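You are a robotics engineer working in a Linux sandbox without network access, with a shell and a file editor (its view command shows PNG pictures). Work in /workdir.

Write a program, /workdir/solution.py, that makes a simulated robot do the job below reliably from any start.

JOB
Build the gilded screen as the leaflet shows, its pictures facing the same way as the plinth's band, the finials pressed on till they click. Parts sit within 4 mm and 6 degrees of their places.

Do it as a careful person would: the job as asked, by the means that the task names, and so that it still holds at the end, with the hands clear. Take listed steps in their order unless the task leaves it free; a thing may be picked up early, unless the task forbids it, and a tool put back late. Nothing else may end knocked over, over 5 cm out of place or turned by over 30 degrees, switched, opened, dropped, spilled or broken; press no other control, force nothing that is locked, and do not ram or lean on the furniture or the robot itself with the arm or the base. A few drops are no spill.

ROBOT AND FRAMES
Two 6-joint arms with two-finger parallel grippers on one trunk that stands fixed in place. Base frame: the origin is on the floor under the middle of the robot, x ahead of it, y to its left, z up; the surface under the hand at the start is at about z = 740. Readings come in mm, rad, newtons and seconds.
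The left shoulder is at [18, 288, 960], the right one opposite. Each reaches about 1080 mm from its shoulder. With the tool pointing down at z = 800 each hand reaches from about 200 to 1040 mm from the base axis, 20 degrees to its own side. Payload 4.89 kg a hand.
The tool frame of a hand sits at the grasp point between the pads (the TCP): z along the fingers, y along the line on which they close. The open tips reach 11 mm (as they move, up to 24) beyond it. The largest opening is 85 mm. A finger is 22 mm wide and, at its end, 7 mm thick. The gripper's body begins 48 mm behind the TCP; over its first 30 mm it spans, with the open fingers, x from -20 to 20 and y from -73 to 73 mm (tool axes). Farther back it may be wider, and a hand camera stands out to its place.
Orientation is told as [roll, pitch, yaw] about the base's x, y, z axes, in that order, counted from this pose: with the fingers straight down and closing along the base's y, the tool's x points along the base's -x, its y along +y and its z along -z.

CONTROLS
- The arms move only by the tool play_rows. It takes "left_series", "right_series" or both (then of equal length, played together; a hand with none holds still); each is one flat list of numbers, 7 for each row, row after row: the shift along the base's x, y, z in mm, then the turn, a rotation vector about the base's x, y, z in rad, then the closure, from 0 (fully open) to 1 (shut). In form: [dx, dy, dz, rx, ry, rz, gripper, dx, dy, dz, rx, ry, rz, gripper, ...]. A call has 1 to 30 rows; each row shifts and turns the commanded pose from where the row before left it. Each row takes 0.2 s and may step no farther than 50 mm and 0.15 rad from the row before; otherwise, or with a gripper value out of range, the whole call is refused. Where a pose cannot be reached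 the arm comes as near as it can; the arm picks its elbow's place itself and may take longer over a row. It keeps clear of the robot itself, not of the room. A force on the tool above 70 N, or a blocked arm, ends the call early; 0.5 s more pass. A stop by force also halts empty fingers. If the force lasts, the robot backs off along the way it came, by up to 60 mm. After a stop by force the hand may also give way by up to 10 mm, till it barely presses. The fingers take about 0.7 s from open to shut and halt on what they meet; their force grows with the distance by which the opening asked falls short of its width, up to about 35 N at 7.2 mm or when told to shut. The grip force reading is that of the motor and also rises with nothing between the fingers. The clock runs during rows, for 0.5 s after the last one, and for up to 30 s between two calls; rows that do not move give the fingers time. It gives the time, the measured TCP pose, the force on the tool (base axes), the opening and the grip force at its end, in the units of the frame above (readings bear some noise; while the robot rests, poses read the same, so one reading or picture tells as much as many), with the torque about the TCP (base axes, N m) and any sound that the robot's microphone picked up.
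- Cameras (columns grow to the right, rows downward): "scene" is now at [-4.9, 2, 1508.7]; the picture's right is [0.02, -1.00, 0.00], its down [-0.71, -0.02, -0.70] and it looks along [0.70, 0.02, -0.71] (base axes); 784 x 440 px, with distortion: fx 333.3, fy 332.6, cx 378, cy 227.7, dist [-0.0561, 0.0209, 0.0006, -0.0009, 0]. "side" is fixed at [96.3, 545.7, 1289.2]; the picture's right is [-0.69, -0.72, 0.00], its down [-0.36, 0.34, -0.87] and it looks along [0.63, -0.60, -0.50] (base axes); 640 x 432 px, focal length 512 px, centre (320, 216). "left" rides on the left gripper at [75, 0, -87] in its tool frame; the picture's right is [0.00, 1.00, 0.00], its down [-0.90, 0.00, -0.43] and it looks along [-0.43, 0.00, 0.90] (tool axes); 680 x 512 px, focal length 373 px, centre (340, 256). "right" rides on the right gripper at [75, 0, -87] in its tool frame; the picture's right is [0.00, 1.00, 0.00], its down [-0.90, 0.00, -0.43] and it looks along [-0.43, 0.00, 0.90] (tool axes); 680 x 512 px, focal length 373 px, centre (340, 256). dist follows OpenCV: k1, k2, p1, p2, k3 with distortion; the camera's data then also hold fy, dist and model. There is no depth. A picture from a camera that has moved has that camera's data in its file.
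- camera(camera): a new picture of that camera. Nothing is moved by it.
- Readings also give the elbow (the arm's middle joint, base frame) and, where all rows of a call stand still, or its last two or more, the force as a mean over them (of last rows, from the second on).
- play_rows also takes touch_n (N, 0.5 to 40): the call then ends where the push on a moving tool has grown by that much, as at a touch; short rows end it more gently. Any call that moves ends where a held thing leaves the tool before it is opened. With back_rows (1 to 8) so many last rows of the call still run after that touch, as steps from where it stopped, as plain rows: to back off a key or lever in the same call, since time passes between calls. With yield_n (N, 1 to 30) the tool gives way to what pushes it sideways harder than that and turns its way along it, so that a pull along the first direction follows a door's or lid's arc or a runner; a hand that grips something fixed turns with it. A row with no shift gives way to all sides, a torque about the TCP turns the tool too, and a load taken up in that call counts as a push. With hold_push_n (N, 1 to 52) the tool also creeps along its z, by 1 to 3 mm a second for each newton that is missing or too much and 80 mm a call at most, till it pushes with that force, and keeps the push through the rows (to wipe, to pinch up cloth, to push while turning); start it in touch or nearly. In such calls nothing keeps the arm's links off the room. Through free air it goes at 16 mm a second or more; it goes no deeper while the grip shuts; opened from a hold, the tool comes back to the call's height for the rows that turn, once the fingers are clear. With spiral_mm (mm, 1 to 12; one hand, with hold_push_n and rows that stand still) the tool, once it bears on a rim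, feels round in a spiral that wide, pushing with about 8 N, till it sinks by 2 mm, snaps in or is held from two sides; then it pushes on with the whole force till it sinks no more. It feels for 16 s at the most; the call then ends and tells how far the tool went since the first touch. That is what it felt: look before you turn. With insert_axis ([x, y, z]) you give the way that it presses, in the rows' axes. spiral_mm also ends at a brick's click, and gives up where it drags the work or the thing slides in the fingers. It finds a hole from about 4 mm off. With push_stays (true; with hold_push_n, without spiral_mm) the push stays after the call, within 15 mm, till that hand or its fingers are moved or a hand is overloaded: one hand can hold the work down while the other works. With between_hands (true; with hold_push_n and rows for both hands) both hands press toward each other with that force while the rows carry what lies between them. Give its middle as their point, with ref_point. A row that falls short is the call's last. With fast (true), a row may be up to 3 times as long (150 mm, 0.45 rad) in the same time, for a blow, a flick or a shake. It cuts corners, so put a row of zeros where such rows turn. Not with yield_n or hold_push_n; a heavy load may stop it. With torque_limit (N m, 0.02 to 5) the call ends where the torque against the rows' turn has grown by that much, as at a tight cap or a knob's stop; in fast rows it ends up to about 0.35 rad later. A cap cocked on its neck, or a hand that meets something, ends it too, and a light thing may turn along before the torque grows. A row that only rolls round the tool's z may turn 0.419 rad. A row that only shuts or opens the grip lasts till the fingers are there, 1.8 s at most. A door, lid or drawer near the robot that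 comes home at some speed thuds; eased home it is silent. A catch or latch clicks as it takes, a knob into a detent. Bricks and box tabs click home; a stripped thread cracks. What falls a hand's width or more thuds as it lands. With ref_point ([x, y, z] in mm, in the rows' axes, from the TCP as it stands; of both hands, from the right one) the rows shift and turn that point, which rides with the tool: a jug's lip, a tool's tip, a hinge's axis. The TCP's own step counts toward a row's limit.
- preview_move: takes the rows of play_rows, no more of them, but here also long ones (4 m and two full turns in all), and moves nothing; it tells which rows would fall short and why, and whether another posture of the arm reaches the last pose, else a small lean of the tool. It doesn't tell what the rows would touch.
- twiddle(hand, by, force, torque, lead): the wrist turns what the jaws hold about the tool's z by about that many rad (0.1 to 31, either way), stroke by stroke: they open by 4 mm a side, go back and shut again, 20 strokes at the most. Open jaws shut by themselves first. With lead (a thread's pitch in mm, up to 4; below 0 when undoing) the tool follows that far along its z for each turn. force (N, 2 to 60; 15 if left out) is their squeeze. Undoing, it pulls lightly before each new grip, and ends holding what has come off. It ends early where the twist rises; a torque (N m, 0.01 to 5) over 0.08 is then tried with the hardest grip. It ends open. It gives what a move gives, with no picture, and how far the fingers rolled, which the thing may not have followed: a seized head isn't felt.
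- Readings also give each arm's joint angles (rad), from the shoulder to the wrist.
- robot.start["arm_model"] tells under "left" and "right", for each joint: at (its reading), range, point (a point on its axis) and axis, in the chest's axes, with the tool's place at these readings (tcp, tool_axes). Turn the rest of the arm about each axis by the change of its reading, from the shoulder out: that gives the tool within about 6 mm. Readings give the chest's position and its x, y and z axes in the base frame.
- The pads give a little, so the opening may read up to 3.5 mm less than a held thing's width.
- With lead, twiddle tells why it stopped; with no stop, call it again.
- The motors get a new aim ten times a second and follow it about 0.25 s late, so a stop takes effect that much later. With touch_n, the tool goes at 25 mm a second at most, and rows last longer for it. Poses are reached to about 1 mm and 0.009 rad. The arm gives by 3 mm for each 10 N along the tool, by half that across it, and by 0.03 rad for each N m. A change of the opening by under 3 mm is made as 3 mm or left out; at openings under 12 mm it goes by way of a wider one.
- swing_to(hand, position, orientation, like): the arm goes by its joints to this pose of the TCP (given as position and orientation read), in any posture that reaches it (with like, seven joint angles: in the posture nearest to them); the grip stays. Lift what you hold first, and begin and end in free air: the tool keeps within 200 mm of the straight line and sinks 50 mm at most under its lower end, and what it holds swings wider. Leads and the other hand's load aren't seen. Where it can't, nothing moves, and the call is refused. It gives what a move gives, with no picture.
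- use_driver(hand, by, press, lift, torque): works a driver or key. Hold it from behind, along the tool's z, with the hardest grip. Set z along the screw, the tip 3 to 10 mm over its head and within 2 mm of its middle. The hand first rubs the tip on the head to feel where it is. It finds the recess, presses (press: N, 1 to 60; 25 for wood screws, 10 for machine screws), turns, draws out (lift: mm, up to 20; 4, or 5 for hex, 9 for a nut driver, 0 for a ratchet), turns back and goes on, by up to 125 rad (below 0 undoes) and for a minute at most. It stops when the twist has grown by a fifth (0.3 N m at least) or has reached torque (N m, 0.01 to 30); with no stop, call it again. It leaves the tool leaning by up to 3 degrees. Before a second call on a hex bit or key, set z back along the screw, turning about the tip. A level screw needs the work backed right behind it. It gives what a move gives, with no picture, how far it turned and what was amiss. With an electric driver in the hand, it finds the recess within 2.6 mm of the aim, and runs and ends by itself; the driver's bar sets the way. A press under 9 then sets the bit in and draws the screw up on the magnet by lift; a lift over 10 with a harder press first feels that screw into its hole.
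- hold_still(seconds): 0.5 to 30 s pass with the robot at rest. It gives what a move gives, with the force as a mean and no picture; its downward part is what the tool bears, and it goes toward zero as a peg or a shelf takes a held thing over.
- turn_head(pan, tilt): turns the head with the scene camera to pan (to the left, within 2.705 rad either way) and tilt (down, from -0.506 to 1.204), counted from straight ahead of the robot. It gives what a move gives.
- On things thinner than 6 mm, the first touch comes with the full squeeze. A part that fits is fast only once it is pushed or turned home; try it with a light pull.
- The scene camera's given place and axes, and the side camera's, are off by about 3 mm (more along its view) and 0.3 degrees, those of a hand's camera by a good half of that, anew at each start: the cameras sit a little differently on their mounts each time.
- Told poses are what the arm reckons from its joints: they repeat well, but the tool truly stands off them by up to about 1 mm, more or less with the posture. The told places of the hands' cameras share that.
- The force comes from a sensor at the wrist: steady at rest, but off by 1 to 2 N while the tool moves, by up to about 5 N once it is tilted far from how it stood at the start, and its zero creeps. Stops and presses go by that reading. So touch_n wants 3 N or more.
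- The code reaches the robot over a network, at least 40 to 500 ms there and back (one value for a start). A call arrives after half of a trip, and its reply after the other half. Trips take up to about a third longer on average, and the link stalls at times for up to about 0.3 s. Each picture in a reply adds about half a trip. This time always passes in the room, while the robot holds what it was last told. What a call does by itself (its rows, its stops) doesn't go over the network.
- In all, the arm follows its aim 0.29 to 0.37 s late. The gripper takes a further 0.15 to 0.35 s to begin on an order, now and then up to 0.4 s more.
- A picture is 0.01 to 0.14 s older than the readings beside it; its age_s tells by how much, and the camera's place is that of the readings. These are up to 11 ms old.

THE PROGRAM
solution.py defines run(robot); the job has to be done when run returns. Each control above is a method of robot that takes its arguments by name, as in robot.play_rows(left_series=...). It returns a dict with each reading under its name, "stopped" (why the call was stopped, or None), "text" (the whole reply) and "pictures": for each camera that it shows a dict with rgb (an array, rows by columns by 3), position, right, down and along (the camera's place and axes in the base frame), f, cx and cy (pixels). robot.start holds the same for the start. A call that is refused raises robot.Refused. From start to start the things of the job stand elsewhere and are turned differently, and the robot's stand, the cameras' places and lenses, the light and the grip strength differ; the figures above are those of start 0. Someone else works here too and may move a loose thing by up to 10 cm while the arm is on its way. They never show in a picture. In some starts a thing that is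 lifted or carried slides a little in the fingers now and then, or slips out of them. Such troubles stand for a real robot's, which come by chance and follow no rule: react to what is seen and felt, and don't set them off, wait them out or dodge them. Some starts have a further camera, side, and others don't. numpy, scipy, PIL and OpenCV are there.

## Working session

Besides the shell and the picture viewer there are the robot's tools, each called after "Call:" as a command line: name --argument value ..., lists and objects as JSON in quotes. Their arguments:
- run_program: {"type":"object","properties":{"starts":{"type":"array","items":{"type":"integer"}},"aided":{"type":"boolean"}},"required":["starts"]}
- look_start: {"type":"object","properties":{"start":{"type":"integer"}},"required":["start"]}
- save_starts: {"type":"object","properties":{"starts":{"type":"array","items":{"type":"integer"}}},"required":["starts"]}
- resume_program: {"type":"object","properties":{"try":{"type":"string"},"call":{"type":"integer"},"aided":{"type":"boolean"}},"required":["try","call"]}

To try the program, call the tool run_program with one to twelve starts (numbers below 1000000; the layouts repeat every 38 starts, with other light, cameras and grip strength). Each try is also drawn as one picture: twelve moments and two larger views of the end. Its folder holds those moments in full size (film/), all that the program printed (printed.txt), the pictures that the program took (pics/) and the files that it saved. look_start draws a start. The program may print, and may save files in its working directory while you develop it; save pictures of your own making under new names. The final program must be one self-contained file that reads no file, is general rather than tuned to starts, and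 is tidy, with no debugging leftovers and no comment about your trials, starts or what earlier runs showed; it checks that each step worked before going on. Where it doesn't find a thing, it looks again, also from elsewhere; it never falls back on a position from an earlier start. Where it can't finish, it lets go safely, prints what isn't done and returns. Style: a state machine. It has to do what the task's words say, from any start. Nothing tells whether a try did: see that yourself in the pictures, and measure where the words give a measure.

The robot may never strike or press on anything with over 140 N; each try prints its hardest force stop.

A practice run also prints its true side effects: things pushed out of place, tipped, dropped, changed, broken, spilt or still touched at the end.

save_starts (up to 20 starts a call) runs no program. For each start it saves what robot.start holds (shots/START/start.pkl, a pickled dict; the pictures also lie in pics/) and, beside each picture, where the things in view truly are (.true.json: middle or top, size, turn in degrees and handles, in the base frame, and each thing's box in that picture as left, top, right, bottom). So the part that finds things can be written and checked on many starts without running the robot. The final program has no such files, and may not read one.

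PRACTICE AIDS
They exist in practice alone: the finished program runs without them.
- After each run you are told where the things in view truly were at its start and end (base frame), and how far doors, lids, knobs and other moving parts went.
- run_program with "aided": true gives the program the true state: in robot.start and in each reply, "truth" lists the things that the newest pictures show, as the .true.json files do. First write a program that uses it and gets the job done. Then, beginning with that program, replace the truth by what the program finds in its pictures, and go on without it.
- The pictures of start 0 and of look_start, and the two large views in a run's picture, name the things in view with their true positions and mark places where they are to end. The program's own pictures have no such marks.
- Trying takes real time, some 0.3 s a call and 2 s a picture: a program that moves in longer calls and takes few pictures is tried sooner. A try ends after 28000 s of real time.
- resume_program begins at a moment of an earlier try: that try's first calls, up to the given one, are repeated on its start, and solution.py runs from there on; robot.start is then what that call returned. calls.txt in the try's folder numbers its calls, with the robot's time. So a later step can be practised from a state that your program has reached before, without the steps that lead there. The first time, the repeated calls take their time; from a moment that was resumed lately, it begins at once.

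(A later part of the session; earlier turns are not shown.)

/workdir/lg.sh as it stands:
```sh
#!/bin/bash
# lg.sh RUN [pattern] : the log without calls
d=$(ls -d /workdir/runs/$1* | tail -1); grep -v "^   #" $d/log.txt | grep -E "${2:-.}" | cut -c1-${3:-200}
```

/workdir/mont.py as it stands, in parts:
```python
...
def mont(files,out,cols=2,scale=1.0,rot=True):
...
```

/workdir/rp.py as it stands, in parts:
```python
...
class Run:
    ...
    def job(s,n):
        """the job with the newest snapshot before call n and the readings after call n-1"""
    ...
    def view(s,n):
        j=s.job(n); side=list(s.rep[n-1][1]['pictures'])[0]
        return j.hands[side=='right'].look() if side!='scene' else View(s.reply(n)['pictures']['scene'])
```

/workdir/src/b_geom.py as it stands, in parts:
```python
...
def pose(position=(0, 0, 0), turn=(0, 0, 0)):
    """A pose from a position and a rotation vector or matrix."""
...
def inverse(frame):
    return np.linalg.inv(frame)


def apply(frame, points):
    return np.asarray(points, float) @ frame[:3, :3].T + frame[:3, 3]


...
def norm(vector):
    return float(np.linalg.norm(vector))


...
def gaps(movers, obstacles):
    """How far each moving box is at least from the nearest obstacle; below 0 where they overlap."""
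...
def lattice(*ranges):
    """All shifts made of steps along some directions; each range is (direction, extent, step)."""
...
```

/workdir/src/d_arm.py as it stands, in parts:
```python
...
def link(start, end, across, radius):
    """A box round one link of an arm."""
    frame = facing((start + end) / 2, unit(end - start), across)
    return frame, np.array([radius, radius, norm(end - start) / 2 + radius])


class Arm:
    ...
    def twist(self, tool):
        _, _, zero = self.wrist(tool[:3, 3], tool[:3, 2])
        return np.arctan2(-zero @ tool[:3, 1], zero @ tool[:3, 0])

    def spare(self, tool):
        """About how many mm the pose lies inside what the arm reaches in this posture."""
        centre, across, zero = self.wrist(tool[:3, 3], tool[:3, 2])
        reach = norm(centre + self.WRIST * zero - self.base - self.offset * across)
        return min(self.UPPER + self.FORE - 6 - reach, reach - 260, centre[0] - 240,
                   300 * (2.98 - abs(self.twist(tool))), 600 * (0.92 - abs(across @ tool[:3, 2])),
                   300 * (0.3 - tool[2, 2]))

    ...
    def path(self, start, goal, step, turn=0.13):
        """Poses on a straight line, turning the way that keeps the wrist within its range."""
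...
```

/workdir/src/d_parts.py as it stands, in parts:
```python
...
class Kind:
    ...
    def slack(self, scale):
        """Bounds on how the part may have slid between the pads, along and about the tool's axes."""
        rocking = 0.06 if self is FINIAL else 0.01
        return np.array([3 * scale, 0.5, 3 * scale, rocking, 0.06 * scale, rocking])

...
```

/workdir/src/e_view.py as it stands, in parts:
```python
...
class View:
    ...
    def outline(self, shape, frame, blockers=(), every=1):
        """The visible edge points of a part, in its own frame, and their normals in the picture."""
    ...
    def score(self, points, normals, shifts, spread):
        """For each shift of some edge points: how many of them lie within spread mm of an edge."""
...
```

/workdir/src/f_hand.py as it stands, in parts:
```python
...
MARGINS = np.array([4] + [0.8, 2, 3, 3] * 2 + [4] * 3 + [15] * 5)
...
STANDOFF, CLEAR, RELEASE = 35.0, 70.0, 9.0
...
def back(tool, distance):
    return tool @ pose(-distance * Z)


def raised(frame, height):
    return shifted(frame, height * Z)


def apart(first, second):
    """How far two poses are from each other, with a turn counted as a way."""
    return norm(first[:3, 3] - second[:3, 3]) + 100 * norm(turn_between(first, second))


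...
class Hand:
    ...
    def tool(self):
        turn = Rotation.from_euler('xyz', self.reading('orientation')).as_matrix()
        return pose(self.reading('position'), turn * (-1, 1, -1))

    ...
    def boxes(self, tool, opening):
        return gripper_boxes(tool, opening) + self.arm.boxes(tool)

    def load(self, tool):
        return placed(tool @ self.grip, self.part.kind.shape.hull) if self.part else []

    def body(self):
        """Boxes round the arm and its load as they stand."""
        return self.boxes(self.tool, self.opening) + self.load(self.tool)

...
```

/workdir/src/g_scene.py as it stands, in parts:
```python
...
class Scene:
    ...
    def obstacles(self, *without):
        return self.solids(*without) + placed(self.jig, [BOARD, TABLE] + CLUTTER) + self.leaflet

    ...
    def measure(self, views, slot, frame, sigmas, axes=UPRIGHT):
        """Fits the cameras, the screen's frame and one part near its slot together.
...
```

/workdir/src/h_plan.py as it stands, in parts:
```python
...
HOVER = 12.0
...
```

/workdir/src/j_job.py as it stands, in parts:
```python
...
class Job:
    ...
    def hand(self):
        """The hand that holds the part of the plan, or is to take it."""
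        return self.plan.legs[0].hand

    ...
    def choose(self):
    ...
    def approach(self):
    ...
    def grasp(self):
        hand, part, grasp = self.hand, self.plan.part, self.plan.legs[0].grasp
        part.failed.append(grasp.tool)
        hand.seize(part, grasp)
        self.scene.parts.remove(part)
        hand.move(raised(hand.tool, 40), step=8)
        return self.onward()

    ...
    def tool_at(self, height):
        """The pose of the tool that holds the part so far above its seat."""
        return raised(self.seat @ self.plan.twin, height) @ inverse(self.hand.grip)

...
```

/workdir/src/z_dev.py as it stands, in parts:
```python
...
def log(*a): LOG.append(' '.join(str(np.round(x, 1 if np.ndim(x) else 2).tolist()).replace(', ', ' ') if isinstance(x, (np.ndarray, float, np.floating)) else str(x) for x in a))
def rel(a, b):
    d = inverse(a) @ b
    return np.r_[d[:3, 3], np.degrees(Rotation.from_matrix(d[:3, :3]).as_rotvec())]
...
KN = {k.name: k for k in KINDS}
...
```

View /workdir/v/a.png

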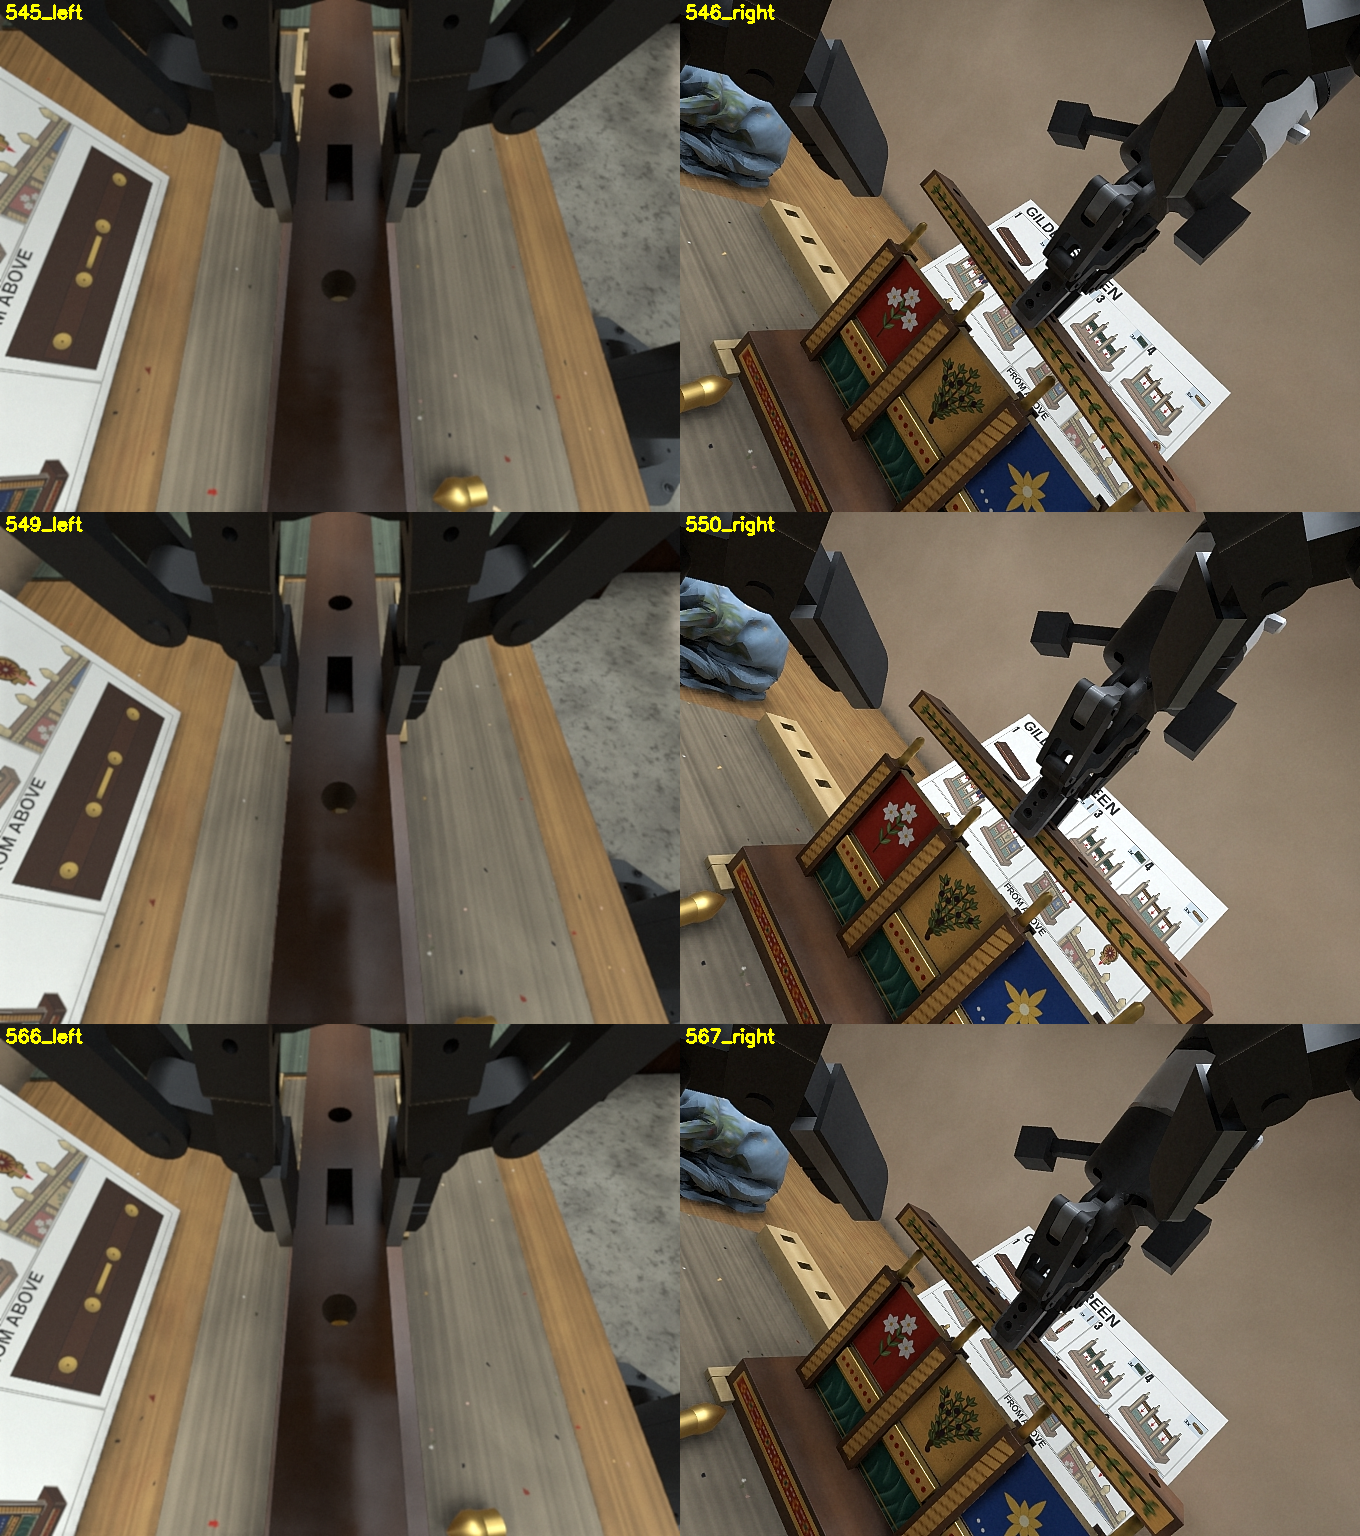

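```bash
cd /workdir && ./lg.sh 015_start3 . 210 | grep -v "paint\|^GRASP\|^RELEASE\|^CHECK\|^INSERT\|^APPROACH\|PRINT" | awk '/plan rail/{f=1} f' | head -150
```

```text
  plan rail -82.0 cost 3.81 sink 16 from [174.8 336.2 -34.2] [('left', 18, 40, [0.0, -4.0, 29.6], [0.0, 0.0, -1.0])]
  follow rail True q 0.61 [0.3 0.4 0.9 0.7 -0.5 0.5]
  follow rail True q 0.48 [-0.2 -0.1 0.2 -0.1 0.1 -0.1]
CARRY call 301 t 750.4 real 2101
  TROUBLE no free way for the left hand
RECOVER call 303 t 756.3 real 2129
REPLAN call 303 t 756.3 real 2129
  plan rail -82.0 cost 2.24 sink 16 from [174.8 336.4 -33.1] [('left', 18.4, None, [0.0, -4.0, 29.6], [0.0, 0.0, -1.0])]
CARRY call 303 t 756.3 real 2129
  TROUBLE no free way for the left hand
RECOVER call 304 t 787.5 real 2200
REPLAN call 304 t 787.5 real 2200
  plan rail -82.0 cost 2.24 sink 16 from [174.8 336.4 -33.1] [('left', 17.9, None, [0.0, -4.0, 29.6], [0.0, 0.0, -1.0])]
CARRY call 304 t 787.5 real 2201
  TROUBLE no free way for the left hand
RECOVER call 305 t 818.8 real 2269
REPLAN call 305 t 818.8 real 2269
  plan rail -82.0 cost 2.24 sink 16 from [174.8 336.4 -33.1] [('left', 17.9, None, [0.0, -4.0, 29.6], [0.0, 0.0, -1.0])]
CARRY call 305 t 818.8 real 2269
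  TROUBLE no free way for the left hand
RECOVER call 306 t 850.1 real 2340
REPLAN call 306 t 850.1 real 2340
  plan rail -82.0 cost 2.24 sink 16 from [174.8 336.4 -33.1] [('left', 17.9, None, [0.0, -4.0, 29.6], [0.0, 0.0, -1.0])]
CARRY call 306 t 850.1 real 2340
  TROUBLE no free way for the left hand
RECOVER call 307 t 881.3 real 2414
SET_DOWN call 307 t 881.3 real 2414
SEARCH call 312 t 917.3 real 2448
  follow beam True q 0.78 [-1.0 -0.1 0.6 0.3 0.7 0.0]
  follow rail True q 0.41 [-0.4 0.4 0.5 0.4 -0.0 0.1]
  follow finial True q 0.63 [0.5 -0.1 0.1 -0.3 0.4 0.0]
  follow finial True q 0.77 [1.0 -0.4 -0.0 0.1 1.1 0.2]
  follow finial True q 0.76 [0.0 -0.7 -0.1 -0.3 -0.2 -0.0]
  follow finial True q 0.64 [-0.7 0.0 1.3 -0.7 0.3 0.0]
  search rail False [([-95.0, 267.0, -21.0], 0.41), ([138.0, 251.0, -26.0], 0.63), ([-134.0, 202.0, -22.0], 0.73)] 2s
CHOOSE call 322 t 943.5 real 2473
  plan rail -82.0 cost 3.11 sink 16 from [-134.2 202.1 -22.5] [('right', 18, 40, [0.0, 0.0, 29.6], [0.0, 0.0, -1.0])]
  follow rail True q 0.63 [0.4 0.6 -0.3 0.1 4.4 0.4]
  follow rail True q 0.48 [-0.2 -0.1 0.0 -0.3 0.3 -0.3]
CARRY call 330 t 972.6 real 2504
ALIGN call 334 t 988.6 real 2522
  measure 2 q 0.57 off [0.1 0.4 102.7 -0.3 1.0 -0.7] moved [-0.0 0.3 0.1 0.2 -0.7 -0.5] anchor [-0.0 -0.2] jig [713.5 -94.3 781.6 0.1] 1s
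  measure 2 q 0.58 off [0.0 0.3 93.0 -0.5 -0.6 -0.0] moved [-0.3 -0.0 -0.5 -0.0 -0.0 0.1] anchor [-0.1 -0.3] jig [713.9 -94.6 781.6 0.1] 1s
  measure 2 q 0.67 off [0.0 0.9 -0.4 -0.2 0.0 0.2] moved [-0.4 -1.0 -1.0 0.2 -0.0 0.1] anchor [0.4 -0.2] jig [713.8 -94.6 781.6 0.0] 1s
CHOOSE call 352 t 1025.0 real 2569
  plan rail 0.0 cost 4.84 sink 16 from [-93.7 267.7 -20.7] [('left', 18, 27, [0.0, 0.0, 29.6], [0.0, 0.0, -1.0])]
  follow rail True q 0.66 [-0.9 0.7 -0.4 0.1 6.4 0.5]
  follow rail True q 0.58 [-0.3 0.1 0.2 -0.1 0.0 -0.1]
CARRY call 361 t 1049.5 real 2596
ALIGN call 367 t 1071.5 real 2621
  measure 2 q 0.56 off [1.2 -0.4 101.0 0.1 0.5 0.5] moved [0.6 0.8 -0.3 -0.2 -0.6 0.8] anchor [-0.2 0.0] jig [713.3 -95.2 781.6 0.2] 1s
  measure 2 q 0.57 off [0.2 0.1 94.1 0.2 0.1 -0.0] moved [-0.1 -0.1 0.0 -0.1 -0.0 -0.1] anchor [-0.2 0.0] jig [713.2 -95.3 781.6 0.2] 1s
  measure 2 q 0.62 off [0.6 -1.3 -0.6 0.1 -0.3 0.1] moved [-0.3 1.3 -0.8 -0.1 0.3 0.0] anchor [-0.4 0.1] jig [713.1 -95.4 781.6 0.1] 1s
CHOOSE call 383 t 1104.0 real 2670
  plan rail 82.0 cost 8.67 sink 16 from [140.1 251.8 -25.6] [('left', 68, 82, [-0.2, 0.0, 22.9], [-0.26, 0.0, -0.97]), ('right', 18, 36, [0.0, 0.0, -13.6], [0.0, -0.0, 1.0])]
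  follow rail False q 0.72 [-0.0 -0.0 0.0 -0.0 0.0 -0.0]
SEARCH call 387 t 1126.3 real 2698
  search rail False [] 3s
  search rail  [] 0s
SURVEY call 398 t 1155.5 real 2725
  follow star panel True q 0.48 [-0.3 0.4 0.2 0.1 0.4 0.1]
  follow olive panel True q 0.58 [-0.2 0.1 0.3 -0.0 0.0 -0.0]
  follow beam True q 0.75 [1.3 0.1 -0.6 -0.3 -0.8 -0.0]
  follow finial True q 0.68 [0.4 -0.1 -0.1 0.2 -0.4 -0.0]
  follow finial True q 0.74 [-0.3 -0.2 -0.1 -0.5 -0.7 -0.1]
  follow finial True q 0.68 [0.2 0.4 0.1 -0.2 -0.0 0.0]
  follow finial True q 0.7 [-0.1 0.2 -1.3 1.2 0.7 -0.1]
  follow lily panel True q 0.46 [2.7 0.6 0.1 -0.3 -2.3 -0.4]
  follow crest True q 0.59 [-0.0 0.1 1.3 -0.2 0.5 1.1]
  search rail False [([139.0, 252.0, -25.0], 0.61)] 6s
CHOOSE call 434 t 1216.9 real 2791
  plan rail 82.0 cost 8.45 sink 16 from [139.3 251.6 -25.5] [('left', 68, 82, [-0.2, 0.0, 22.9], [-0.26, 0.0, -0.97]), ('right', 18, 36, [0.0, 0.0, -13.6], [0.0, -0.0, 1.0])]
  follow rail False q 0.72 [0.0 0.0 -0.0 0.0 0.0 -0.0]
SEARCH call 437 t 1244.6 real 2818
  search rail False [([139.0, 252.0, -25.0], 0.52)] 3s
CHOOSE call 448 t 1273.7 real 2845
  plan rail 82.0 cost 6.5 sink 18 from [138.8 252.3 -24.9] [('left', 18, 40, [0.0, -4.0, 26.6], [0.0, 0.0, -1.0])]
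  follow rail True q 0.68 [0.2 -1.0 -0.1 -3.2 8.5 2.0]
  TROUBLE no free way for the left hand
RECOVER call 451 t 1286.8 real 2857
CHOOSE call 453 t 1291.2 real 2860
  plan rail 82.0 cost 7.68 sink 16 from [139.3 251.0 -25.2] [('left', 68, 85.0, [0.2, 0.0, 22.9], [0.26, 0.0, -0.97]), ('right', 18, 36, [0.0, 0.0, -13.6], [0.0, -0.0, 1.0])]
  follow rail False q 0.73 [0.0 0.0 0.0 0.0 0.0 0.0]
SEARCH call 456 t 1309.9 real 2885
  search rail False [([138.0, 250.0, -28.0], 0.46)] 3s
CHOOSE call 467 t 1339.3 real 2911
  plan rail 82.0 cost 3.46 sink 16 from [138.1 250.2 -28.2] [('left', 18, 40, [0.0, 0.0, 29.6], [0.0, 0.0, -1.0])]
  follow rail True q 0.54 [-5.8 -2.5 -2.4 4.7 -4.8 5.9]
CHOOSE call 469 t 1347.4 real 2918
  plan rail 82.0 cost 3.75 sink 16 from [144.7 248.1 -31.1] [('left', 18, 40, [0.0, 0.0, 29.6], [0.0, 0.0, -1.0])]
  follow rail True q 0.58 [1.1 -1.4 1.0 2.5 -6.7 -2.0]
  TROUBLE no free way for the left hand
RECOVER call 472 t 1353.8 real 2924
CHOOSE call 474 t 1358.4 real 2927
  plan rail 82.0 cost 6.48 sink 16 from [145.8 249.6 -30.4] [('left', 68, 85.0, [3.7, 0.0, 21.8], [-0.26, 0.0, -0.97]), ('right', 18, 36, [0.0, 0.0, -13.6], [0.0, -0.0, 1.0])]
  follow rail False q 0.77 [0.0 -0.0 0.0 0.0 -0.0 -0.0]
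SEARCH call 477 t 1375.5 real 2950
  search rail False [([140.0, 252.0, -23.0], 0.55)] 3s
CHOOSE call 491 t 1416.0 real 2984
  plan rail 82.0 cost 3.59 sink 16 from [139.8 251.9 -22.9] [('left', 18, 40, [0.0, 0.0, 29.6], [0.0, 0.0, -1.0])]
  follow rail True q 0.55 [-0.4 -0.2 -0.4 -0.3 0.4 1.2]
  follow rail True q 0.53 [-0.0 -0.1 0.1 0.9 0.6 -1.4]
CARRY call 499 t 1439.3 real 3005
ALIGN call 502 t 1451.9 real 3019
  measure 2 q 0.58 off [-0.2 -1.6 100.3 -0.8 -0.2 -0.3] moved [-0.6 -2.1 -1.0 -0.8 -0.2 -0.1] anchor [0.6 0.3] jig [713.2 -95.6 781.6 0.1] 1s
  measure 2 q 0.52 off [-0.7 0.1 93.4 0.5 -0.8 0.8] moved [-0.5 0.4 -0.1 0.8 -0.2 0.5] anchor [0.5 0.4] jig [713.3 -95.4 781.6 0.1] 1s
  measure 2 q 0.66 off [-1.1 0.7 0.6 -0.2 2.3 -0.1] moved [-0.9 0.7 0.3 -0.2 2.3 -0.1] anchor [0.5 0.4] jig [713.5 -95.4 781.6 0.1] 1s
CHOOSE call 519 t 1485.0 real 3065
  plan lily panel 82.0 cost 1.23 sink 0 from [97.2 -344.4 10.5] [('right', 8, 30, [0.0, -1.1, 77.0], [0.0, 0.26, -0.97])]
  follow lily panel True q 0.62 [-1.0 -0.2 0.7 0.1 1.0 -0.5]
  follow lily panel True q 0.59 [-2.4 0.1 0.1 0.0 2.0 -0.0]
CARRY call 527 t 1503.7 real 3083
ALIGN call 533 t 1524.2 real 3105
  measure 2 q 0.73 off [-2.3 -1.3 86.6 0.4 0.1 0.1] moved [0.2 -0.4 -0.4 0.3 -0.1 0.2] anchor [0.9 0.1] jig [714.2 -94.7 781.6 0.2] 1s
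  measure 2 q 0.67 off [-0.1 -0.0 77.7 0.5 0.2 0.1] moved [-0.2 0.0 -0.4 0.0 0.2 0.1] anchor [1.1 0.1] jig [713.9 -94.6 781.6 0.2] 1s
  measure 2 q 0.52 off [-2.9 -0.1 -3.3 -0.0 2.0 -0.2] moved [-2.8 0.2 -3.4 -0.0 2.0 -0.2] anchor [0.8 0.2] jig [714.1 -94.4 781.6 0.1] 1s
CHOOSE call 548 t 1557.6 real 3148
  plan olive panel 0.0 cost 1.31 sink 0 from [39.0 -245.5 11.1] [('right', 8, 30, [0.0, -0.7, 77.1], [0.0, 0.17, -0.98])]
  follow olive panel True q 0.78 [3.0 -0.4 0.3 -0.2 -2.9 -0.8]
  follow olive panel True q 0.67 [-2.1 0.0 -0.4 0.1 2.3 0.6]
CARRY call 557 t 1577.3 real 3166
ALIGN call 561 t 1591.0 real 3180
  measure 2 q 0.68 off [0.4 0.8 86.4 -0.0 0.1 0.1] moved [0.3 0.9 -0.9 0.0 -0.0 0.0] anchor [0.2 0.1] jig [714.0 -94.6 781.6 0.1] 1s
  measure 2 q 0.66 off [-0.0 0.1 78.0 0.1 -0.5 -0.0] moved [-0.2 0.0 -0.2 0.0 -0.0 -0.0] anchor [0.3 0.1] jig [713.9 -94.6 781.6 0.1] 1s
  measure 2 q 0.75 off [2.2 1.4 -0.0 -0.1 -1.3 -0.5] moved [2.6 1.3 -0.2 -0.1 -1.3 -0.5] anchor [0.6 0.0] jig [713.9 -94.6 781.6 0.1] 1s
CHOOSE call 575 t 1623.5 real 3222
  plan star panel -82.0 cost 1.22 sink 0 from [94.2 -245.2 12.0] [('right', 8, 30, [0.0, -1.1, 77.0], [0.0, 0.26, -0.97])]
  follow star panel True q 0.68 [3.2 -0.4 -1.1 0.1 -2.3 0.2]
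  follow star panel True q 0.64 [-2.1 -0.0 0.1 -0.0 2.0 -0.1]
CARRY call 585 t 1645.4 real 3242
ALIGN call 590 t 1659.8 real 3258
  measure 2 q 0.66 off [-0.6 0.2 87.4 0.1 0.0 0.4] moved [-0.1 0.3 -0.0 0.1 0.0 0.4] anchor [0.4 -0.2] jig [713.9 -94.5 781.6 -0.0] 1s
  measure 2 q 0.67 off [-0.2 -0.1 78.0 0.2 -0.4 0.0] moved [-0.4 -0.5 -0.2 0.1 0.1 0.0] anchor [0.2 -0.2] jig [714.1 -94.8 781.6 -0.0] 1s
  measure 2 q 0.65 off [2.5 -0.4 -0.0 0.1 -2.3 -0.2] moved [2.9 0.2 -0.1 0.1 -2.3 -0.1] anchor [0.4 0.1] jig [714.2 -94.6 781.6 0.0] 1s
CHOOSE call 606 t 1694.7 real 3301
  plan beam 0.0 cost 1.96 sink 0 from [-127.4 -0.5 -21.0] [('left', 28, 50, [0.0, 0.0, 26.1], [0.0, 0.0, -1.0])]
  follow beam True q 0.93 [-0.8 1.1 -0.3 0.3 0.2 0.1]
  follow beam True q 0.79 [-0.4 0.4 0.4 -0.0 0.1 -0.0]
CARRY call 615 t 1717.5 real 3322
ALIGN call 619 t 1729.0 real 3334
  measure 2 q 0.68 off [-1.2 3.4 42.3 -0.1 0.4 -0.2] moved [-1.4 0.2 -0.5 -0.1 0.4 -0.0] anchor [0.0 -0.0] jig [713.9 -98.0 781.6 0.2] 2s
  measure 2 q 0.66 off [-0.4 0.9 33.8 -0.3 0.2 -0.2] moved [-0.1 -0.1 0.4 0.0 0.0 0.1] anchor [0.1 0.0] jig [714.1 -98.5 781.6 0.1] 2s
  TROUBLE the beam did not go in
RECOVER call 628 t 1743.1 real 3355
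REPLAN call 629 t 1745.0 real 3357
  plan beam 0.0 cost 1.44 sink 0 from [-128.4 5.0 -20.9] [('left', 28.0, None, [1.3, -0.1, 26.2], [0.01, 0.0, -1.0])]
CARRY call 629 t 1745.0 real 3357
ALIGN call 631 t 1748.0 real 3360
  measure 2 q 0.7 off [-0.4 -0.7 42.4 -0.1 -0.0 -0.2] moved [0.3 -0.2 -0.0 -0.0 -0.2 -0.1] anchor [0.1 -0.0] jig [714.0 -98.1 781.6 0.1] 2s
  measure 2 q 0.64 off [-0.5 3.8 34.8 -0.6 -0.4 -0.1] moved [-0.4 0.1 -0.6 0.0 0.1 0.1] anchor [0.2 0.0] jig [714.1 -101.6 781.6 0.0] 2s
```

```bash
cd /workdir && grep -n -B22 -A25 TROUBLE runs/015_start4/log.txt | cut -c1-220
```

```text
410-   #263 camera {'camera': 'right'}
411-  measure 2 q 0.72 off [-0.2 -0.2 -0.6 0.3 -0.3 0.5] moved [0.0 0.2 -0.3 -0.3 0.3 0.6] anchor [0.1 -0.2] jig [713.5 3.7 782.2 -0.0] 1s
412-  paint 0.71
413-   #264 r 10 rows [-142.0 -231.0 54.0]  -> [478.9 -256.6 999.7] F [0.3 0.1 0.0] w 85.1  
414-   #265 r 11 rows [-9.0 -213.0 80.0]  -> [470.2 -469.3 1080.4] F [0.4 0.5 -0.5] w 85.1  
415-CHOOSE call 265 t 642.3 real 1980
416-  plan rail 0.0 cost 3.13 sink 16 from [-64.7 303.9 -21.7] [('left', 18, 40, [0.0, 0.0, 29.6], [0.0, 0.0, -1.0])]
417-APPROACH call 265 t 642.3 real 1983
418-   #266 l 3 rows [-1.0 0.0 40.0]  -> [710.1 -77.3 976.7] F [0.2 -0.2 -0.1] w 85.1  
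419-   #267 l 20 rows [-51.0 439.0 2.0]  -> [659.2 361.7 978.5] F [3.2 4.4 -1.1] w 85.1  
420-   #268 l 5 rows [0.0 0.0 -150.0]  -> [658.9 361.2 828.2] F [3.2 4.3 -1.0] w 85.1  
421-   #269 camera {'camera': 'left'}
422-  paint 1.0
423-  follow rail True q 0.63 [-1.9 -1.0 -0.8 0.8 4.9 -0.6]
424-   #270 l 11 rows [-11.0 -48.0 -12.0]  -> [647.8 313.0 817.1] F [0.2 0.3 0.0] w 40.0  
425-   #271 camera {'camera': 'left'}
426-  paint 0.5
427-  follow rail True q 0.4 [-0.2 -0.1 -0.1 -0.5 0.0 0.7]
428-GRASP call 271 t 659.2 real 1998
429-   #272 l 2 rows [-1.0 -1.0 -1.0]  -> [646.8 312.1 815.1] F [0.6 0.7 0.6] w 40.0  
430-   #273 l 13 rows [2.0 -3.0 -34.0] {'touch_n': 5} -> [649.1 309.9 782.2] F [0.2 0.0 0.4] w 40.0  
431-   #274 l 2 rows [0.0 0.0 0.0]  -> [649.1 309.9 782.2] F [0.4 0.2 0.7] w 0.0  
432:  TROUBLE the fingers closed to 0 mm instead of 18 mm
433-  PRINT While trying to take the part and lift it: the fingers closed to 0 mm instead of 18 mm.
434-RECOVER call 274 t 667.0 real 2004
435-   #275 l 2 rows [0.0 0.0 0.0]  -> [649.1 309.9 782.2] F [0.6 0.1 0.6] w 40.0  
436-   #276 l 6 rows [-4.0 6.0 70.0]  -> [644.9 316.4 852.0] F [0.4 0.4 0.1] w 40.0  
437-CHOOSE call 276 t 671.0 real 2007
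438-  plan rail 0.0 cost 3.28 sink 16 from [-63.1 303.2 -22.7] [('left', 18, 40, [0.0, 0.0, 29.6], [0.0, 0.0, -1.0])]
439-APPROACH call 276 t 671.0 real 2010
440-   #277 l 29 rows [-74.0 -31.0 -22.0]  -> [572.4 285.3 829.7] F [-4.2 -3.8 -0.9] w 85.1  
441-   #278 l 2 rows [-1.0 0.0 -39.0]  -> [571.1 285.2 790.8] F [-4.3 -3.8 -0.6] w 85.1  
442-   #279 camera {'camera': 'left'}
443-  follow rail False q 0.04 [-0.0 0.0 0.0 0.0 -0.0 0.0]
444-  PRINT Looking for the rail again.
445-SEARCH call 279 t 682.3 real 2019
446-   #280 l 5 rows [0.0 0.0 150.0]  -> [571.3 285.1 940.8] F [-4.0 -4.0 -0.7] w 85.1  
447-   #281 l 25 rows [-101.0 185.0 139.0]  -> [470.5 469.8 1080.0] F [0.1 -0.3 0.5] w 85.1  
448-   #282 l 7 rows [149.0 -80.0 -150.0]  -> [619.1 390.0 930.1] F [1.0 1.9 0.4] w 85.1  
449-   #283 camera {'camera': 'left'}
450-   #284 l 6 rows [162.0 -4.0 -26.0]  -> [781.2 386.3 903.9] F [2.3 5.7 2.4] w 85.1  
451-   #285 camera {'camera': 'left'}
452-   #286 l 9 rows [-14.0 -124.0 13.0]  -> [767.3 261.9 916.8] F [0.4 2.5 2.6] w 85.1  
453-   #287 camera {'camera': 'left'}
454-   #288 l 14 rows [-161.0 -72.0 41.0]  -> [605.7 189.9 958.3] F [-3.0 -2.7 1.6] w 85.1  
455-   #289 l 3 rows [0.0 0.0 -41.0]  -> [605.9 190.4 916.8] F [-2.6 -3.3 1.5] w 85.1  
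456-   #290 camera {'camera': 'left'}
457-   #291 l 10 rows [-136.0 280.0 163.0]  -> [469.7 470.2 1080.1] F [0.5 -0.3 0.3] w 85.1  
```

```bash
cd /workdir && cat > t34.py <<'E'
from rp import *
r=Run('015_start3')
print(sorted(r.R['snaps']))
d=r.R['snaps'][min(r.R['snaps'])]
print([(rel(d['jig'],m).round(1),h) for m,h in d['leaflet']])
ns=[n for n in r.files if 285<n<302 or 383<n<388 or 448<n<453]
print(ns)
mont(['runs/015_start3/pics/000_scene.png']+[r.files[n] for n in ns],'v/a.png',3,0.75,False)
E
OMP_NUM_THREADS=1 python t34.py; grep -n -A22 "plan rail -82.0 cost 3.81" runs/015_start3/log.txt | cut -c1-200
```

```text
[39, 64, 93, 123, 151, 180, 208, 261, 293, 322, 352, 383, 434, 448, 453, 467, 469, 474, 491, 519, 548, 575, 606, 787, 876]
[(array([293.1, -15.6,  61.7,   1.6,  30.8,  -6.3]), array([ 61. , 228. , 172.5]))]
[291, 292, 295, 297, 387, 450]
472:  plan rail -82.0 cost 3.81 sink 16 from [174.8 336.2 -34.2] [('left', 18, 40, [0.0, -4.0, 29.6], [0.0, 0.0, -1.0])]
473-APPROACH call 293 t 727.4 real 2081
474-   #294 l 15 rows [403.0 -269.0 -257.0]  -> [872.0 199.3 822.3] F [-0.8 0.3 -1.1] w 85.1  
475-   #295 camera {'camera': 'left'}
476-  paint 1.0
477-  follow rail True q 0.61 [0.3 0.4 0.9 0.7 -0.5 0.5]
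478-   #296 l 13 rows [14.0 39.0 -18.0]  -> [886.8 238.5 804.3] F [-0.6 0.0 0.6] w 40.0  
479-   #297 camera {'camera': 'left'}
480-  paint 1.0
481-  follow rail True q 0.48 [-0.2 -0.1 0.2 -0.1 0.1 -0.1]
482-GRASP call 297 t 740.2 real 2092
483-   #298 l 2 rows [-1.0 0.0 1.0]  -> [885.7 238.5 805.4] F [-0.7 0.3 0.5] w 40.0  
484-   #299 l 13 rows [2.0 0.0 -35.0] {'touch_n': 5} -> [888.1 238.6 770.9] F [-0.4 0.4 0.6] w 40.0  
485-   #300 l 2 rows [0.0 0.0 0.0]  -> [888.1 238.6 771.0] F [-0.5 0.2 1.0] w 18.4  
486-   #301 l 7 rows [0.0 0.0 40.0]  -> [888.1 238.4 810.5] F [-0.1 0.1 0.1] w 18.4  
487-CARRY call 301 t 750.4 real 2101
488-   #302 r 3 rows [0.0 0.0 40.0]  -> [713.1 -175.8 974.4] F [0.8 -0.4 -0.5] w 16.8  
489-   #303 r 15 rows [-243.0 -294.0 106.0]  -> [469.0 -469.3 1080.8] F [0.6 -0.6 0.1] w 16.8  
490-  TROUBLE no free way for the left hand
491-  PRINT While trying to bring the part over its slot: no free way for the left hand.
492-RECOVER call 303 t 756.3 real 2129
493-REPLAN call 303 t 756.3 real 2129
494-  plan rail -82.0 cost 2.24 sink 16 from [174.8 336.4 -33.1] [('left', 18.4, None, [0.0, -4.0, 29.6], [0.0, 0.0, -1.0])]
```

View /workdir/v/a.png

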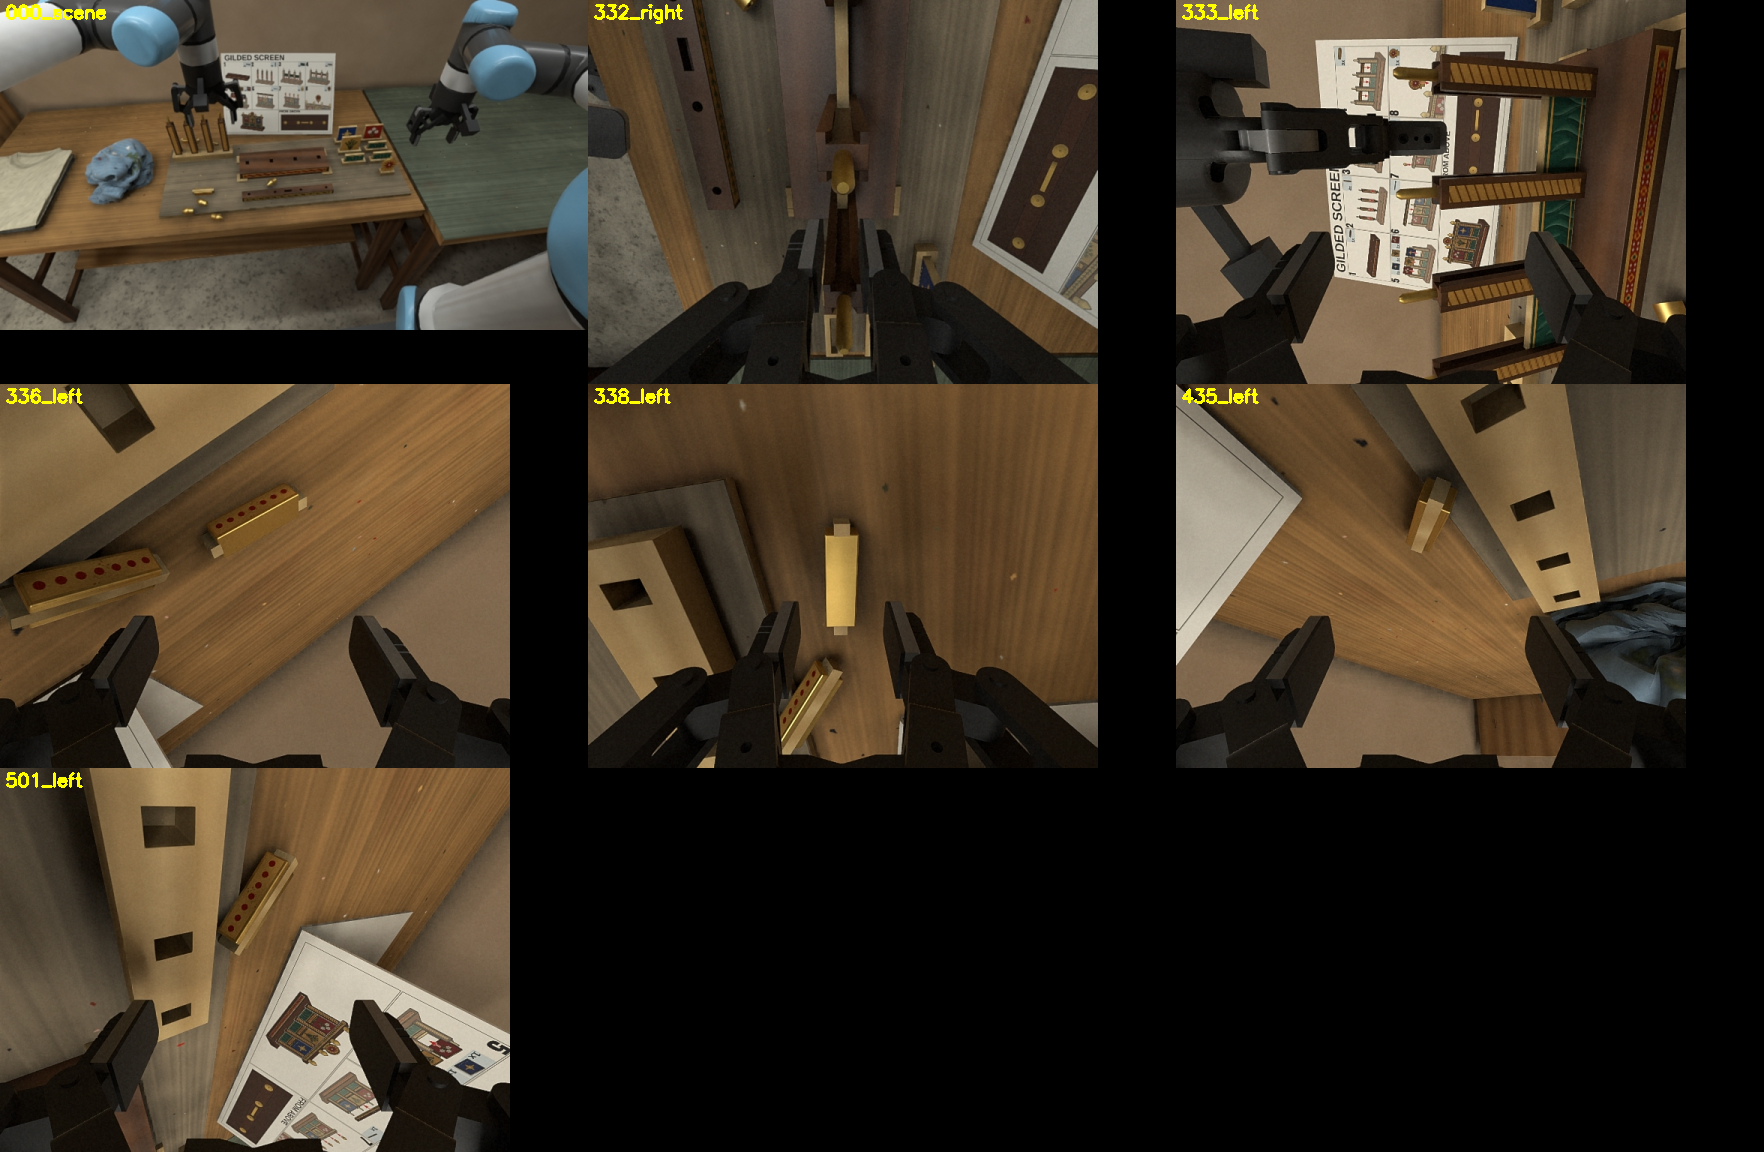

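```bash
cd /workdir && cat > t34.py <<'E'
from rp import *
r=Run('015_start3')
j=r.job(294); j.choose(); p=j.plan; print(p.cost,p.slot.seat[:3,3],p.legs[0].hand.side)
for name,x in r.rep[:303]: j.link.readings.update(x)
h=j.hand; h.part,h.grip=p.part,inverse(p.legs[0].grasp.tool); j.scene.parts.remove(p.part)
j.seat=j.scene.jig@p.slot.seat
goal=j.tool_at(p.slot.kind.stroke+HOVER); obs=j.scene.obstacles()+h.other.body()
def show(t): 
    g=gaps(h.boxes(t,h.opening),obs)-MARGINS
    print(t[:3,3].round(),'tw %.2f'%h.arm.twist(t),'spare %.0f'%h.arm.spare(t),'gap %.1f box %d'%(g.min(),g.argmin()),'load %.1f'%gaps(h.load(t),obs).min())
show(h.tool); show(goal)
for a,b in ((h.tool,raised(h.tool,90)),(raised(h.tool,90),raised(goal,40)),(raised(goal,40),goal)):
    print()
    for t in h.arm.path(a,b,25,0.3): show(t)
E
OMP_NUM_THREADS=1 python t34.py
```

```text
3.8148502817543206 [  0. -82.  40.] left
[888. 238. 811.] tw 1.67 spare 83 gap 41.6 box 1 load 31.0
[ 714. -172.  953.] tw -2.15 spare 4 gap 21.8 box 1 load 3.0

[888. 238. 834.] tw 1.67 spare 80 gap 60.9 box 1 load 49.0
[888. 238. 856.] tw 1.67 spare 76 gap 76.9 box 2 load 69.2
[888. 238. 879.] tw 1.67 spare 71 gap 94.8 box 2 load 90.5
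[888. 238. 901.] tw 1.67 spare 66 gap 106.3 box 0 load 110.6

[879. 216. 906.] tw 1.47 spare 68 gap 93.7 box 0 load 102.2
[870. 195. 911.] tw 1.27 spare 70 gap 87.1 box 0 load 95.9
[861. 173. 916.] tw 1.07 spare 70 gap 93.5 box 0 load 95.8
[852. 152. 921.] tw 0.87 spare 70 gap 102.0 box 8 load 101.0
[842. 130. 925.] tw 0.66 spare 69 gap 91.1 box 0 load 106.8
[833. 109. 930.] tw 0.46 spare 68 gap 70.5 box 0 load 112.8
[824.  87. 935.] tw 0.26 spare 66 gap 60.0 box 4 load 83.4
[815.  65. 940.] tw 0.06 spare 63 gap 60.2 box 4 load 58.6
[806.  44. 945.] tw -0.14 spare 59 gap 64.1 box 3 load 42.6
[797.  22. 950.] tw -0.34 spare 55 gap 60.7 box 7 load 34.5
[787.   1. 954.] tw -0.54 spare 51 gap 47.9 box 7 load 31.6
[778. -21. 959.] tw -0.74 spare 45 gap 38.8 box 7 load 25.9
[769. -43. 964.] tw -0.95 spare 39 gap 35.8 box 5 load 16.3
[760. -64. 969.] tw -1.15 spare 33 gap 20.3 box 6 load 23.4
[751. -86. 974.] tw -1.35 spare 26 gap 22.5 box 6 load 18.1
[ 742. -107.  979.] tw -1.55 spare 18 gap 24.2 box 5 load 7.3
[ 732. -129.  983.] tw -1.75 spare 10 gap 16.9 box 5 load 12.3
[ 723. -150.  988.] tw -1.95 spare 1 gap 21.8 box 5 load 17.1
[ 714. -172.  993.] tw -2.15 spare -8 gap 34.8 box 1 load 22.2

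[ 714. -172.  973.] tw -2.15 spare -2 gap 23.0 box 1 load 3.6
[ 714. -172.  953.] tw -2.15 spare 4 gap 21.8 box 1 load 3.0
```

```bash
cd /workdir && cat > t34.py <<'E'
from rp import *
r=Run('015_start3')
for c,e in ((448,451),(469,472)):
    j=r.job(c+1); j.choose(); p=j.plan; print(p.cost,p.slot.seat[:3,3],p.legs[0].hand.side)
    h=j.hand; leg=p.legs[0]
    def show(t): 
        obs=j.scene.obstacles()+h.other.body()
        b=h.boxes(t,h.opening); g=gaps(b,obs)-MARGINS
        k=np.argmin([gaps([b[g.argmin()]],[o])[0] for o in obs])
        print(t[:3,3].round(),'tw %.2f'%h.arm.twist(t),'spare %.0f'%h.arm.spare(t),'gap %.1f box %d'%(g.min(),g.argmin()),obs[k][0][:3,3].round(),obs[k][1],h.opening)
    try: j.approach()
    except Exception as x: print('EXC',repr(x))
    goal=back(p.part.pose@leg.grasp.tool,STANDOFF)
    show(h.tool); show(goal); show(raised(goal,40)); show(raised(goal,90)); show(raised(h.tool,40))
E
OMP_NUM_THREADS=1 python t34.py;  grep -n -A12 "plan rail 82.0 cost 6.5 " runs/015_start3/log.txt | cut -c1-200
```

```text
6.504392338603369 [ 0. 82. 40.] left
EXC Trouble('the left hand fell short of its goal: None')
[807. 151. 833.] tw 1.31 spare 259 gap 16.3 box 1 [793. 155. 765.] [17. 28. 13.] 85.0
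[865. 156. 809.] tw 2.18 spare 5 gap 4.3 box 7 [1006. -110.  844.] [ 61.  228.  172.5] 85.0
[865. 156. 849.] tw 2.18 spare -1 gap 24.5 box 7 [1006. -110.  844.] [ 61.  228.  172.5] 85.0
[865. 156. 899.] tw 2.18 spare -11 gap 49.8 box 7 [1006. -110.  844.] [ 61.  228.  172.5] 85.0
[807. 151. 873.] tw 1.31 spare 257 gap 55.9 box 1 [793. 155. 765.] [17. 28. 13.] 85.0
3.7527592017099103 [ 0. 82. 40.] left
EXC Trouble('no free way for the left hand')
[844. 162. 838.] tw 0.37 spare 213 gap 43.5 box 1 [793. 155. 765.] [17. 28. 13.] 84.8
[876. 155. 805.] tw 2.12 spare -17 gap -10.7 box 7 [1006. -110.  844.] [ 61.  228.  172.5] 84.8
[876. 155. 845.] tw 2.12 spare -24 gap 9.5 box 7 [1006. -110.  844.] [ 61.  228.  172.5] 84.8
[876. 155. 895.] tw 2.12 spare -34 gap 34.7 box 7 [1006. -110.  844.] [ 61.  228.  172.5] 84.8
[844. 162. 878.] tw 0.37 spare 210 gap 83.5 box 1 [793. 155. 765.] [17. 28. 13.] 84.8
750:  plan rail 82.0 cost 6.5 sink 18 from [138.8 252.3 -24.9] [('left', 18, 40, [0.0, -4.0, 26.6], [0.0, 0.0, -1.0])]
751-APPROACH call 448 t 1273.7 real 2847
752-   #449 l 15 rows [336.0 -318.0 -248.0]  -> [806.8 150.7 832.9] F [0.1 1.8 0.7] w 85.1  
753-   #450 camera {'camera': 'left'}
754-  paint 1.0
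755-  follow rail True q 0.68 [0.2 -1.0 -0.1 -3.2 8.5 2.0]
756-   #451 r 2 rows [0.0 -1.0 0.0]  -> [470.0 -470.1 1080.0] F [0.5 -1.0 0.3] w 85.1  
757-  TROUBLE no free way for the left hand
758-  PRINT While trying to come near the part and see where it lies: no free way for the left hand.
759-RECOVER call 451 t 1286.8 real 2857
760-   #452 l 2 rows [0.0 0.0 0.0]  -> [806.7 151.1 832.9] F [0.0 1.6 0.9] w 40.3  
761-   #453 l 6 rows [-38.0 20.0 55.0]  -> [768.8 171.3 887.5] F [0.2 1.9 0.6] w 40.3  
762-CHOOSE call 453 t 1291.2 real 2860
```

```bash
cd /workdir && cat > cases.py <<'E'
"""measure() cases from a recorded run's log"""
from rp import *
import re,ast
def cases(name):
    r=Run(name); out=[]; state=None; cams=[]; plan=None
    for l in open(r.dir+'/log.txt'):
        if l[0].isupper(): state=l.split()[0]; cams=[]
        m=re.match(r'   #(\d+) (\w+)',l)
        if m: cams=cams+[int(m[1])] if m[2]=='camera' else []
        m=re.match(r'  plan (.*) (-?[\d.]+) cost .*?\] (\[\(.*)',l)
        if m:
            leg=ast.literal_eval(m[3])[-1]; k=KN[m[1]]
            if leg[2] is not None:
                plan=(k,float(m[2]),leg[0],[g for g in k.grasps if abs(g.width-leg[1])<.1 and np.abs(g.tool[:3,3]-leg[3]).max()<.11 and np.abs(g.tool[:3,2]-leg[4]).max()<.011])
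        if l.startswith('  measure') and plan: out.append((state,cams,plan,l.strip())); cams=[]
    return r,out
def setup(r,c):
    state,cams,(k,y,side,gs),line=c
    j=r.job(cams[0]); s=j.scene; hand=j.hands[side=='right']
    slot=[x for st in s.steps for x in st if x.kind is k and abs(x.seat[1,3]-y)<1][0]; seat=s.jig@slot.seat
    views=[r.view(n) for n in cams]
    _,g,tw=min(((apart(pose(turn=(hand.tool@inverse(g.tool))[:3,:3]),pose(turn=(seat@tw)[:3,:3])),g,tw) for g in gs for tw in k.twins),key=lambda e:e[0])
    if state=='ALIGN': return s,(views,slot,hand.tool@inverse(g.tool),[k.slack(1),k.slack(3)],hand.tool),tw
    slot.filled=True
    return s,(views,slot,seat@tw,[[1,1,3,.02,.02,.02],[1,1,k.stroke/2,.02,.02,.02]]),tw
E
cat > t35.py <<'E'
from cases import *
import builtins
def lock_on(view, bodies):
    right, down = view.camera[:3, :2].T
    shifts, total,n = lattice((right, 9, .75), (down, 9, .75)), 0,0
    for body in bodies:
        points, normals = view.outline(body.shape, body.frame, body.blockers); n+=len(points)
        total = total + view.score(apply(body.frame, points), normals, shifts, 0.6)
    b=np.argmax(total); far=np.linalg.norm(shifts-shifts[b],axis=1)>3
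    OUT.append('n %4d best %4.0f margin %4.0f sh %s'%(n,total[b],total[b]-total[far].max(),(shifts[b]@view.camera[:3,:2]).round(1)))
    if len(OUT)==NV: raise Stop
for name in sys.argv[1:]:
    r,cs=cases(name); last=None
    for c in cs:
        key=(c[0],c[2][0].name,c[2][1])
        if key==last: continue
        last=key
        s,a,tw=setup(r,c); OUT=[]; NV=len(a[0])
        try: s.measure(*a)
        except Stop: pass
        print(name[4:],c[0][:2],c[2][0].name[:5],c[1][0],' | '.join(OUT))
E
OMP_NUM_THREADS=1 python t35.py 015_start4 & OMP_NUM_THREADS=1 python t35.py 015_start25 > v/o2.txt; wait; cat v/o2.txt
```

```text
start4 AL post 51 
start4 CH post 64 
start4 AL post 78 
start4 CH post 88 
start4 AL post 102 
start4 CH post 117 
start4 AL post 131 
start4 CH post 143 
start4 AL green 160 
start4 CH green 172 
start4 AL green 189 
start4 CH green 202 
start4 AL green 219 
start4 CH green 230 
start4 AL rail 247 
start4 CH rail 262 
start4 AL rail 306 
start4 CH rail 318 
start4 AL rail 337 
start4 CH rail 350 
start4 AL lily  370 
start4 CH lily  381 
start4 AL olive 398 
start4 CH olive 410 
start4 AL star  427 
start4 CH star  441 
start4 AL beam 456 
start4 CH beam 510 
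start4 AL finia 525 
start4 CH finia 540 
start4 AL finia 557 
start4 CH finia 569 
start4 AL finia 584 
start4 CH finia 597 
start4 AL finia 614 
start4 CH finia 625 
start4 AL crest 640 
start4 CH crest 650 
start25 AL post 51 
start25 CH post 61 
start25 AL post 76 
start25 CH post 86 
start25 AL post 100 
start25 CH post 114 
start25 AL post 128 
start25 CH post 142 
start25 AL green 159 
start25 CH green 172 
start25 AL green 191 
start25 CH green 204 
start25 AL green 258 
start25 CH green 269 
start25 AL rail 303 
start25 CH rail 315 
start25 AL rail 333 
start25 CH rail 348 
start25 AL rail 378 
start25 CH rail 390 
start25 AL lily  409 
start25 CH lily  421 
start25 AL olive 439 
start25 CH olive 450 
start25 AL star  468 
start25 CH star  482 
start25 AL beam 496 
```

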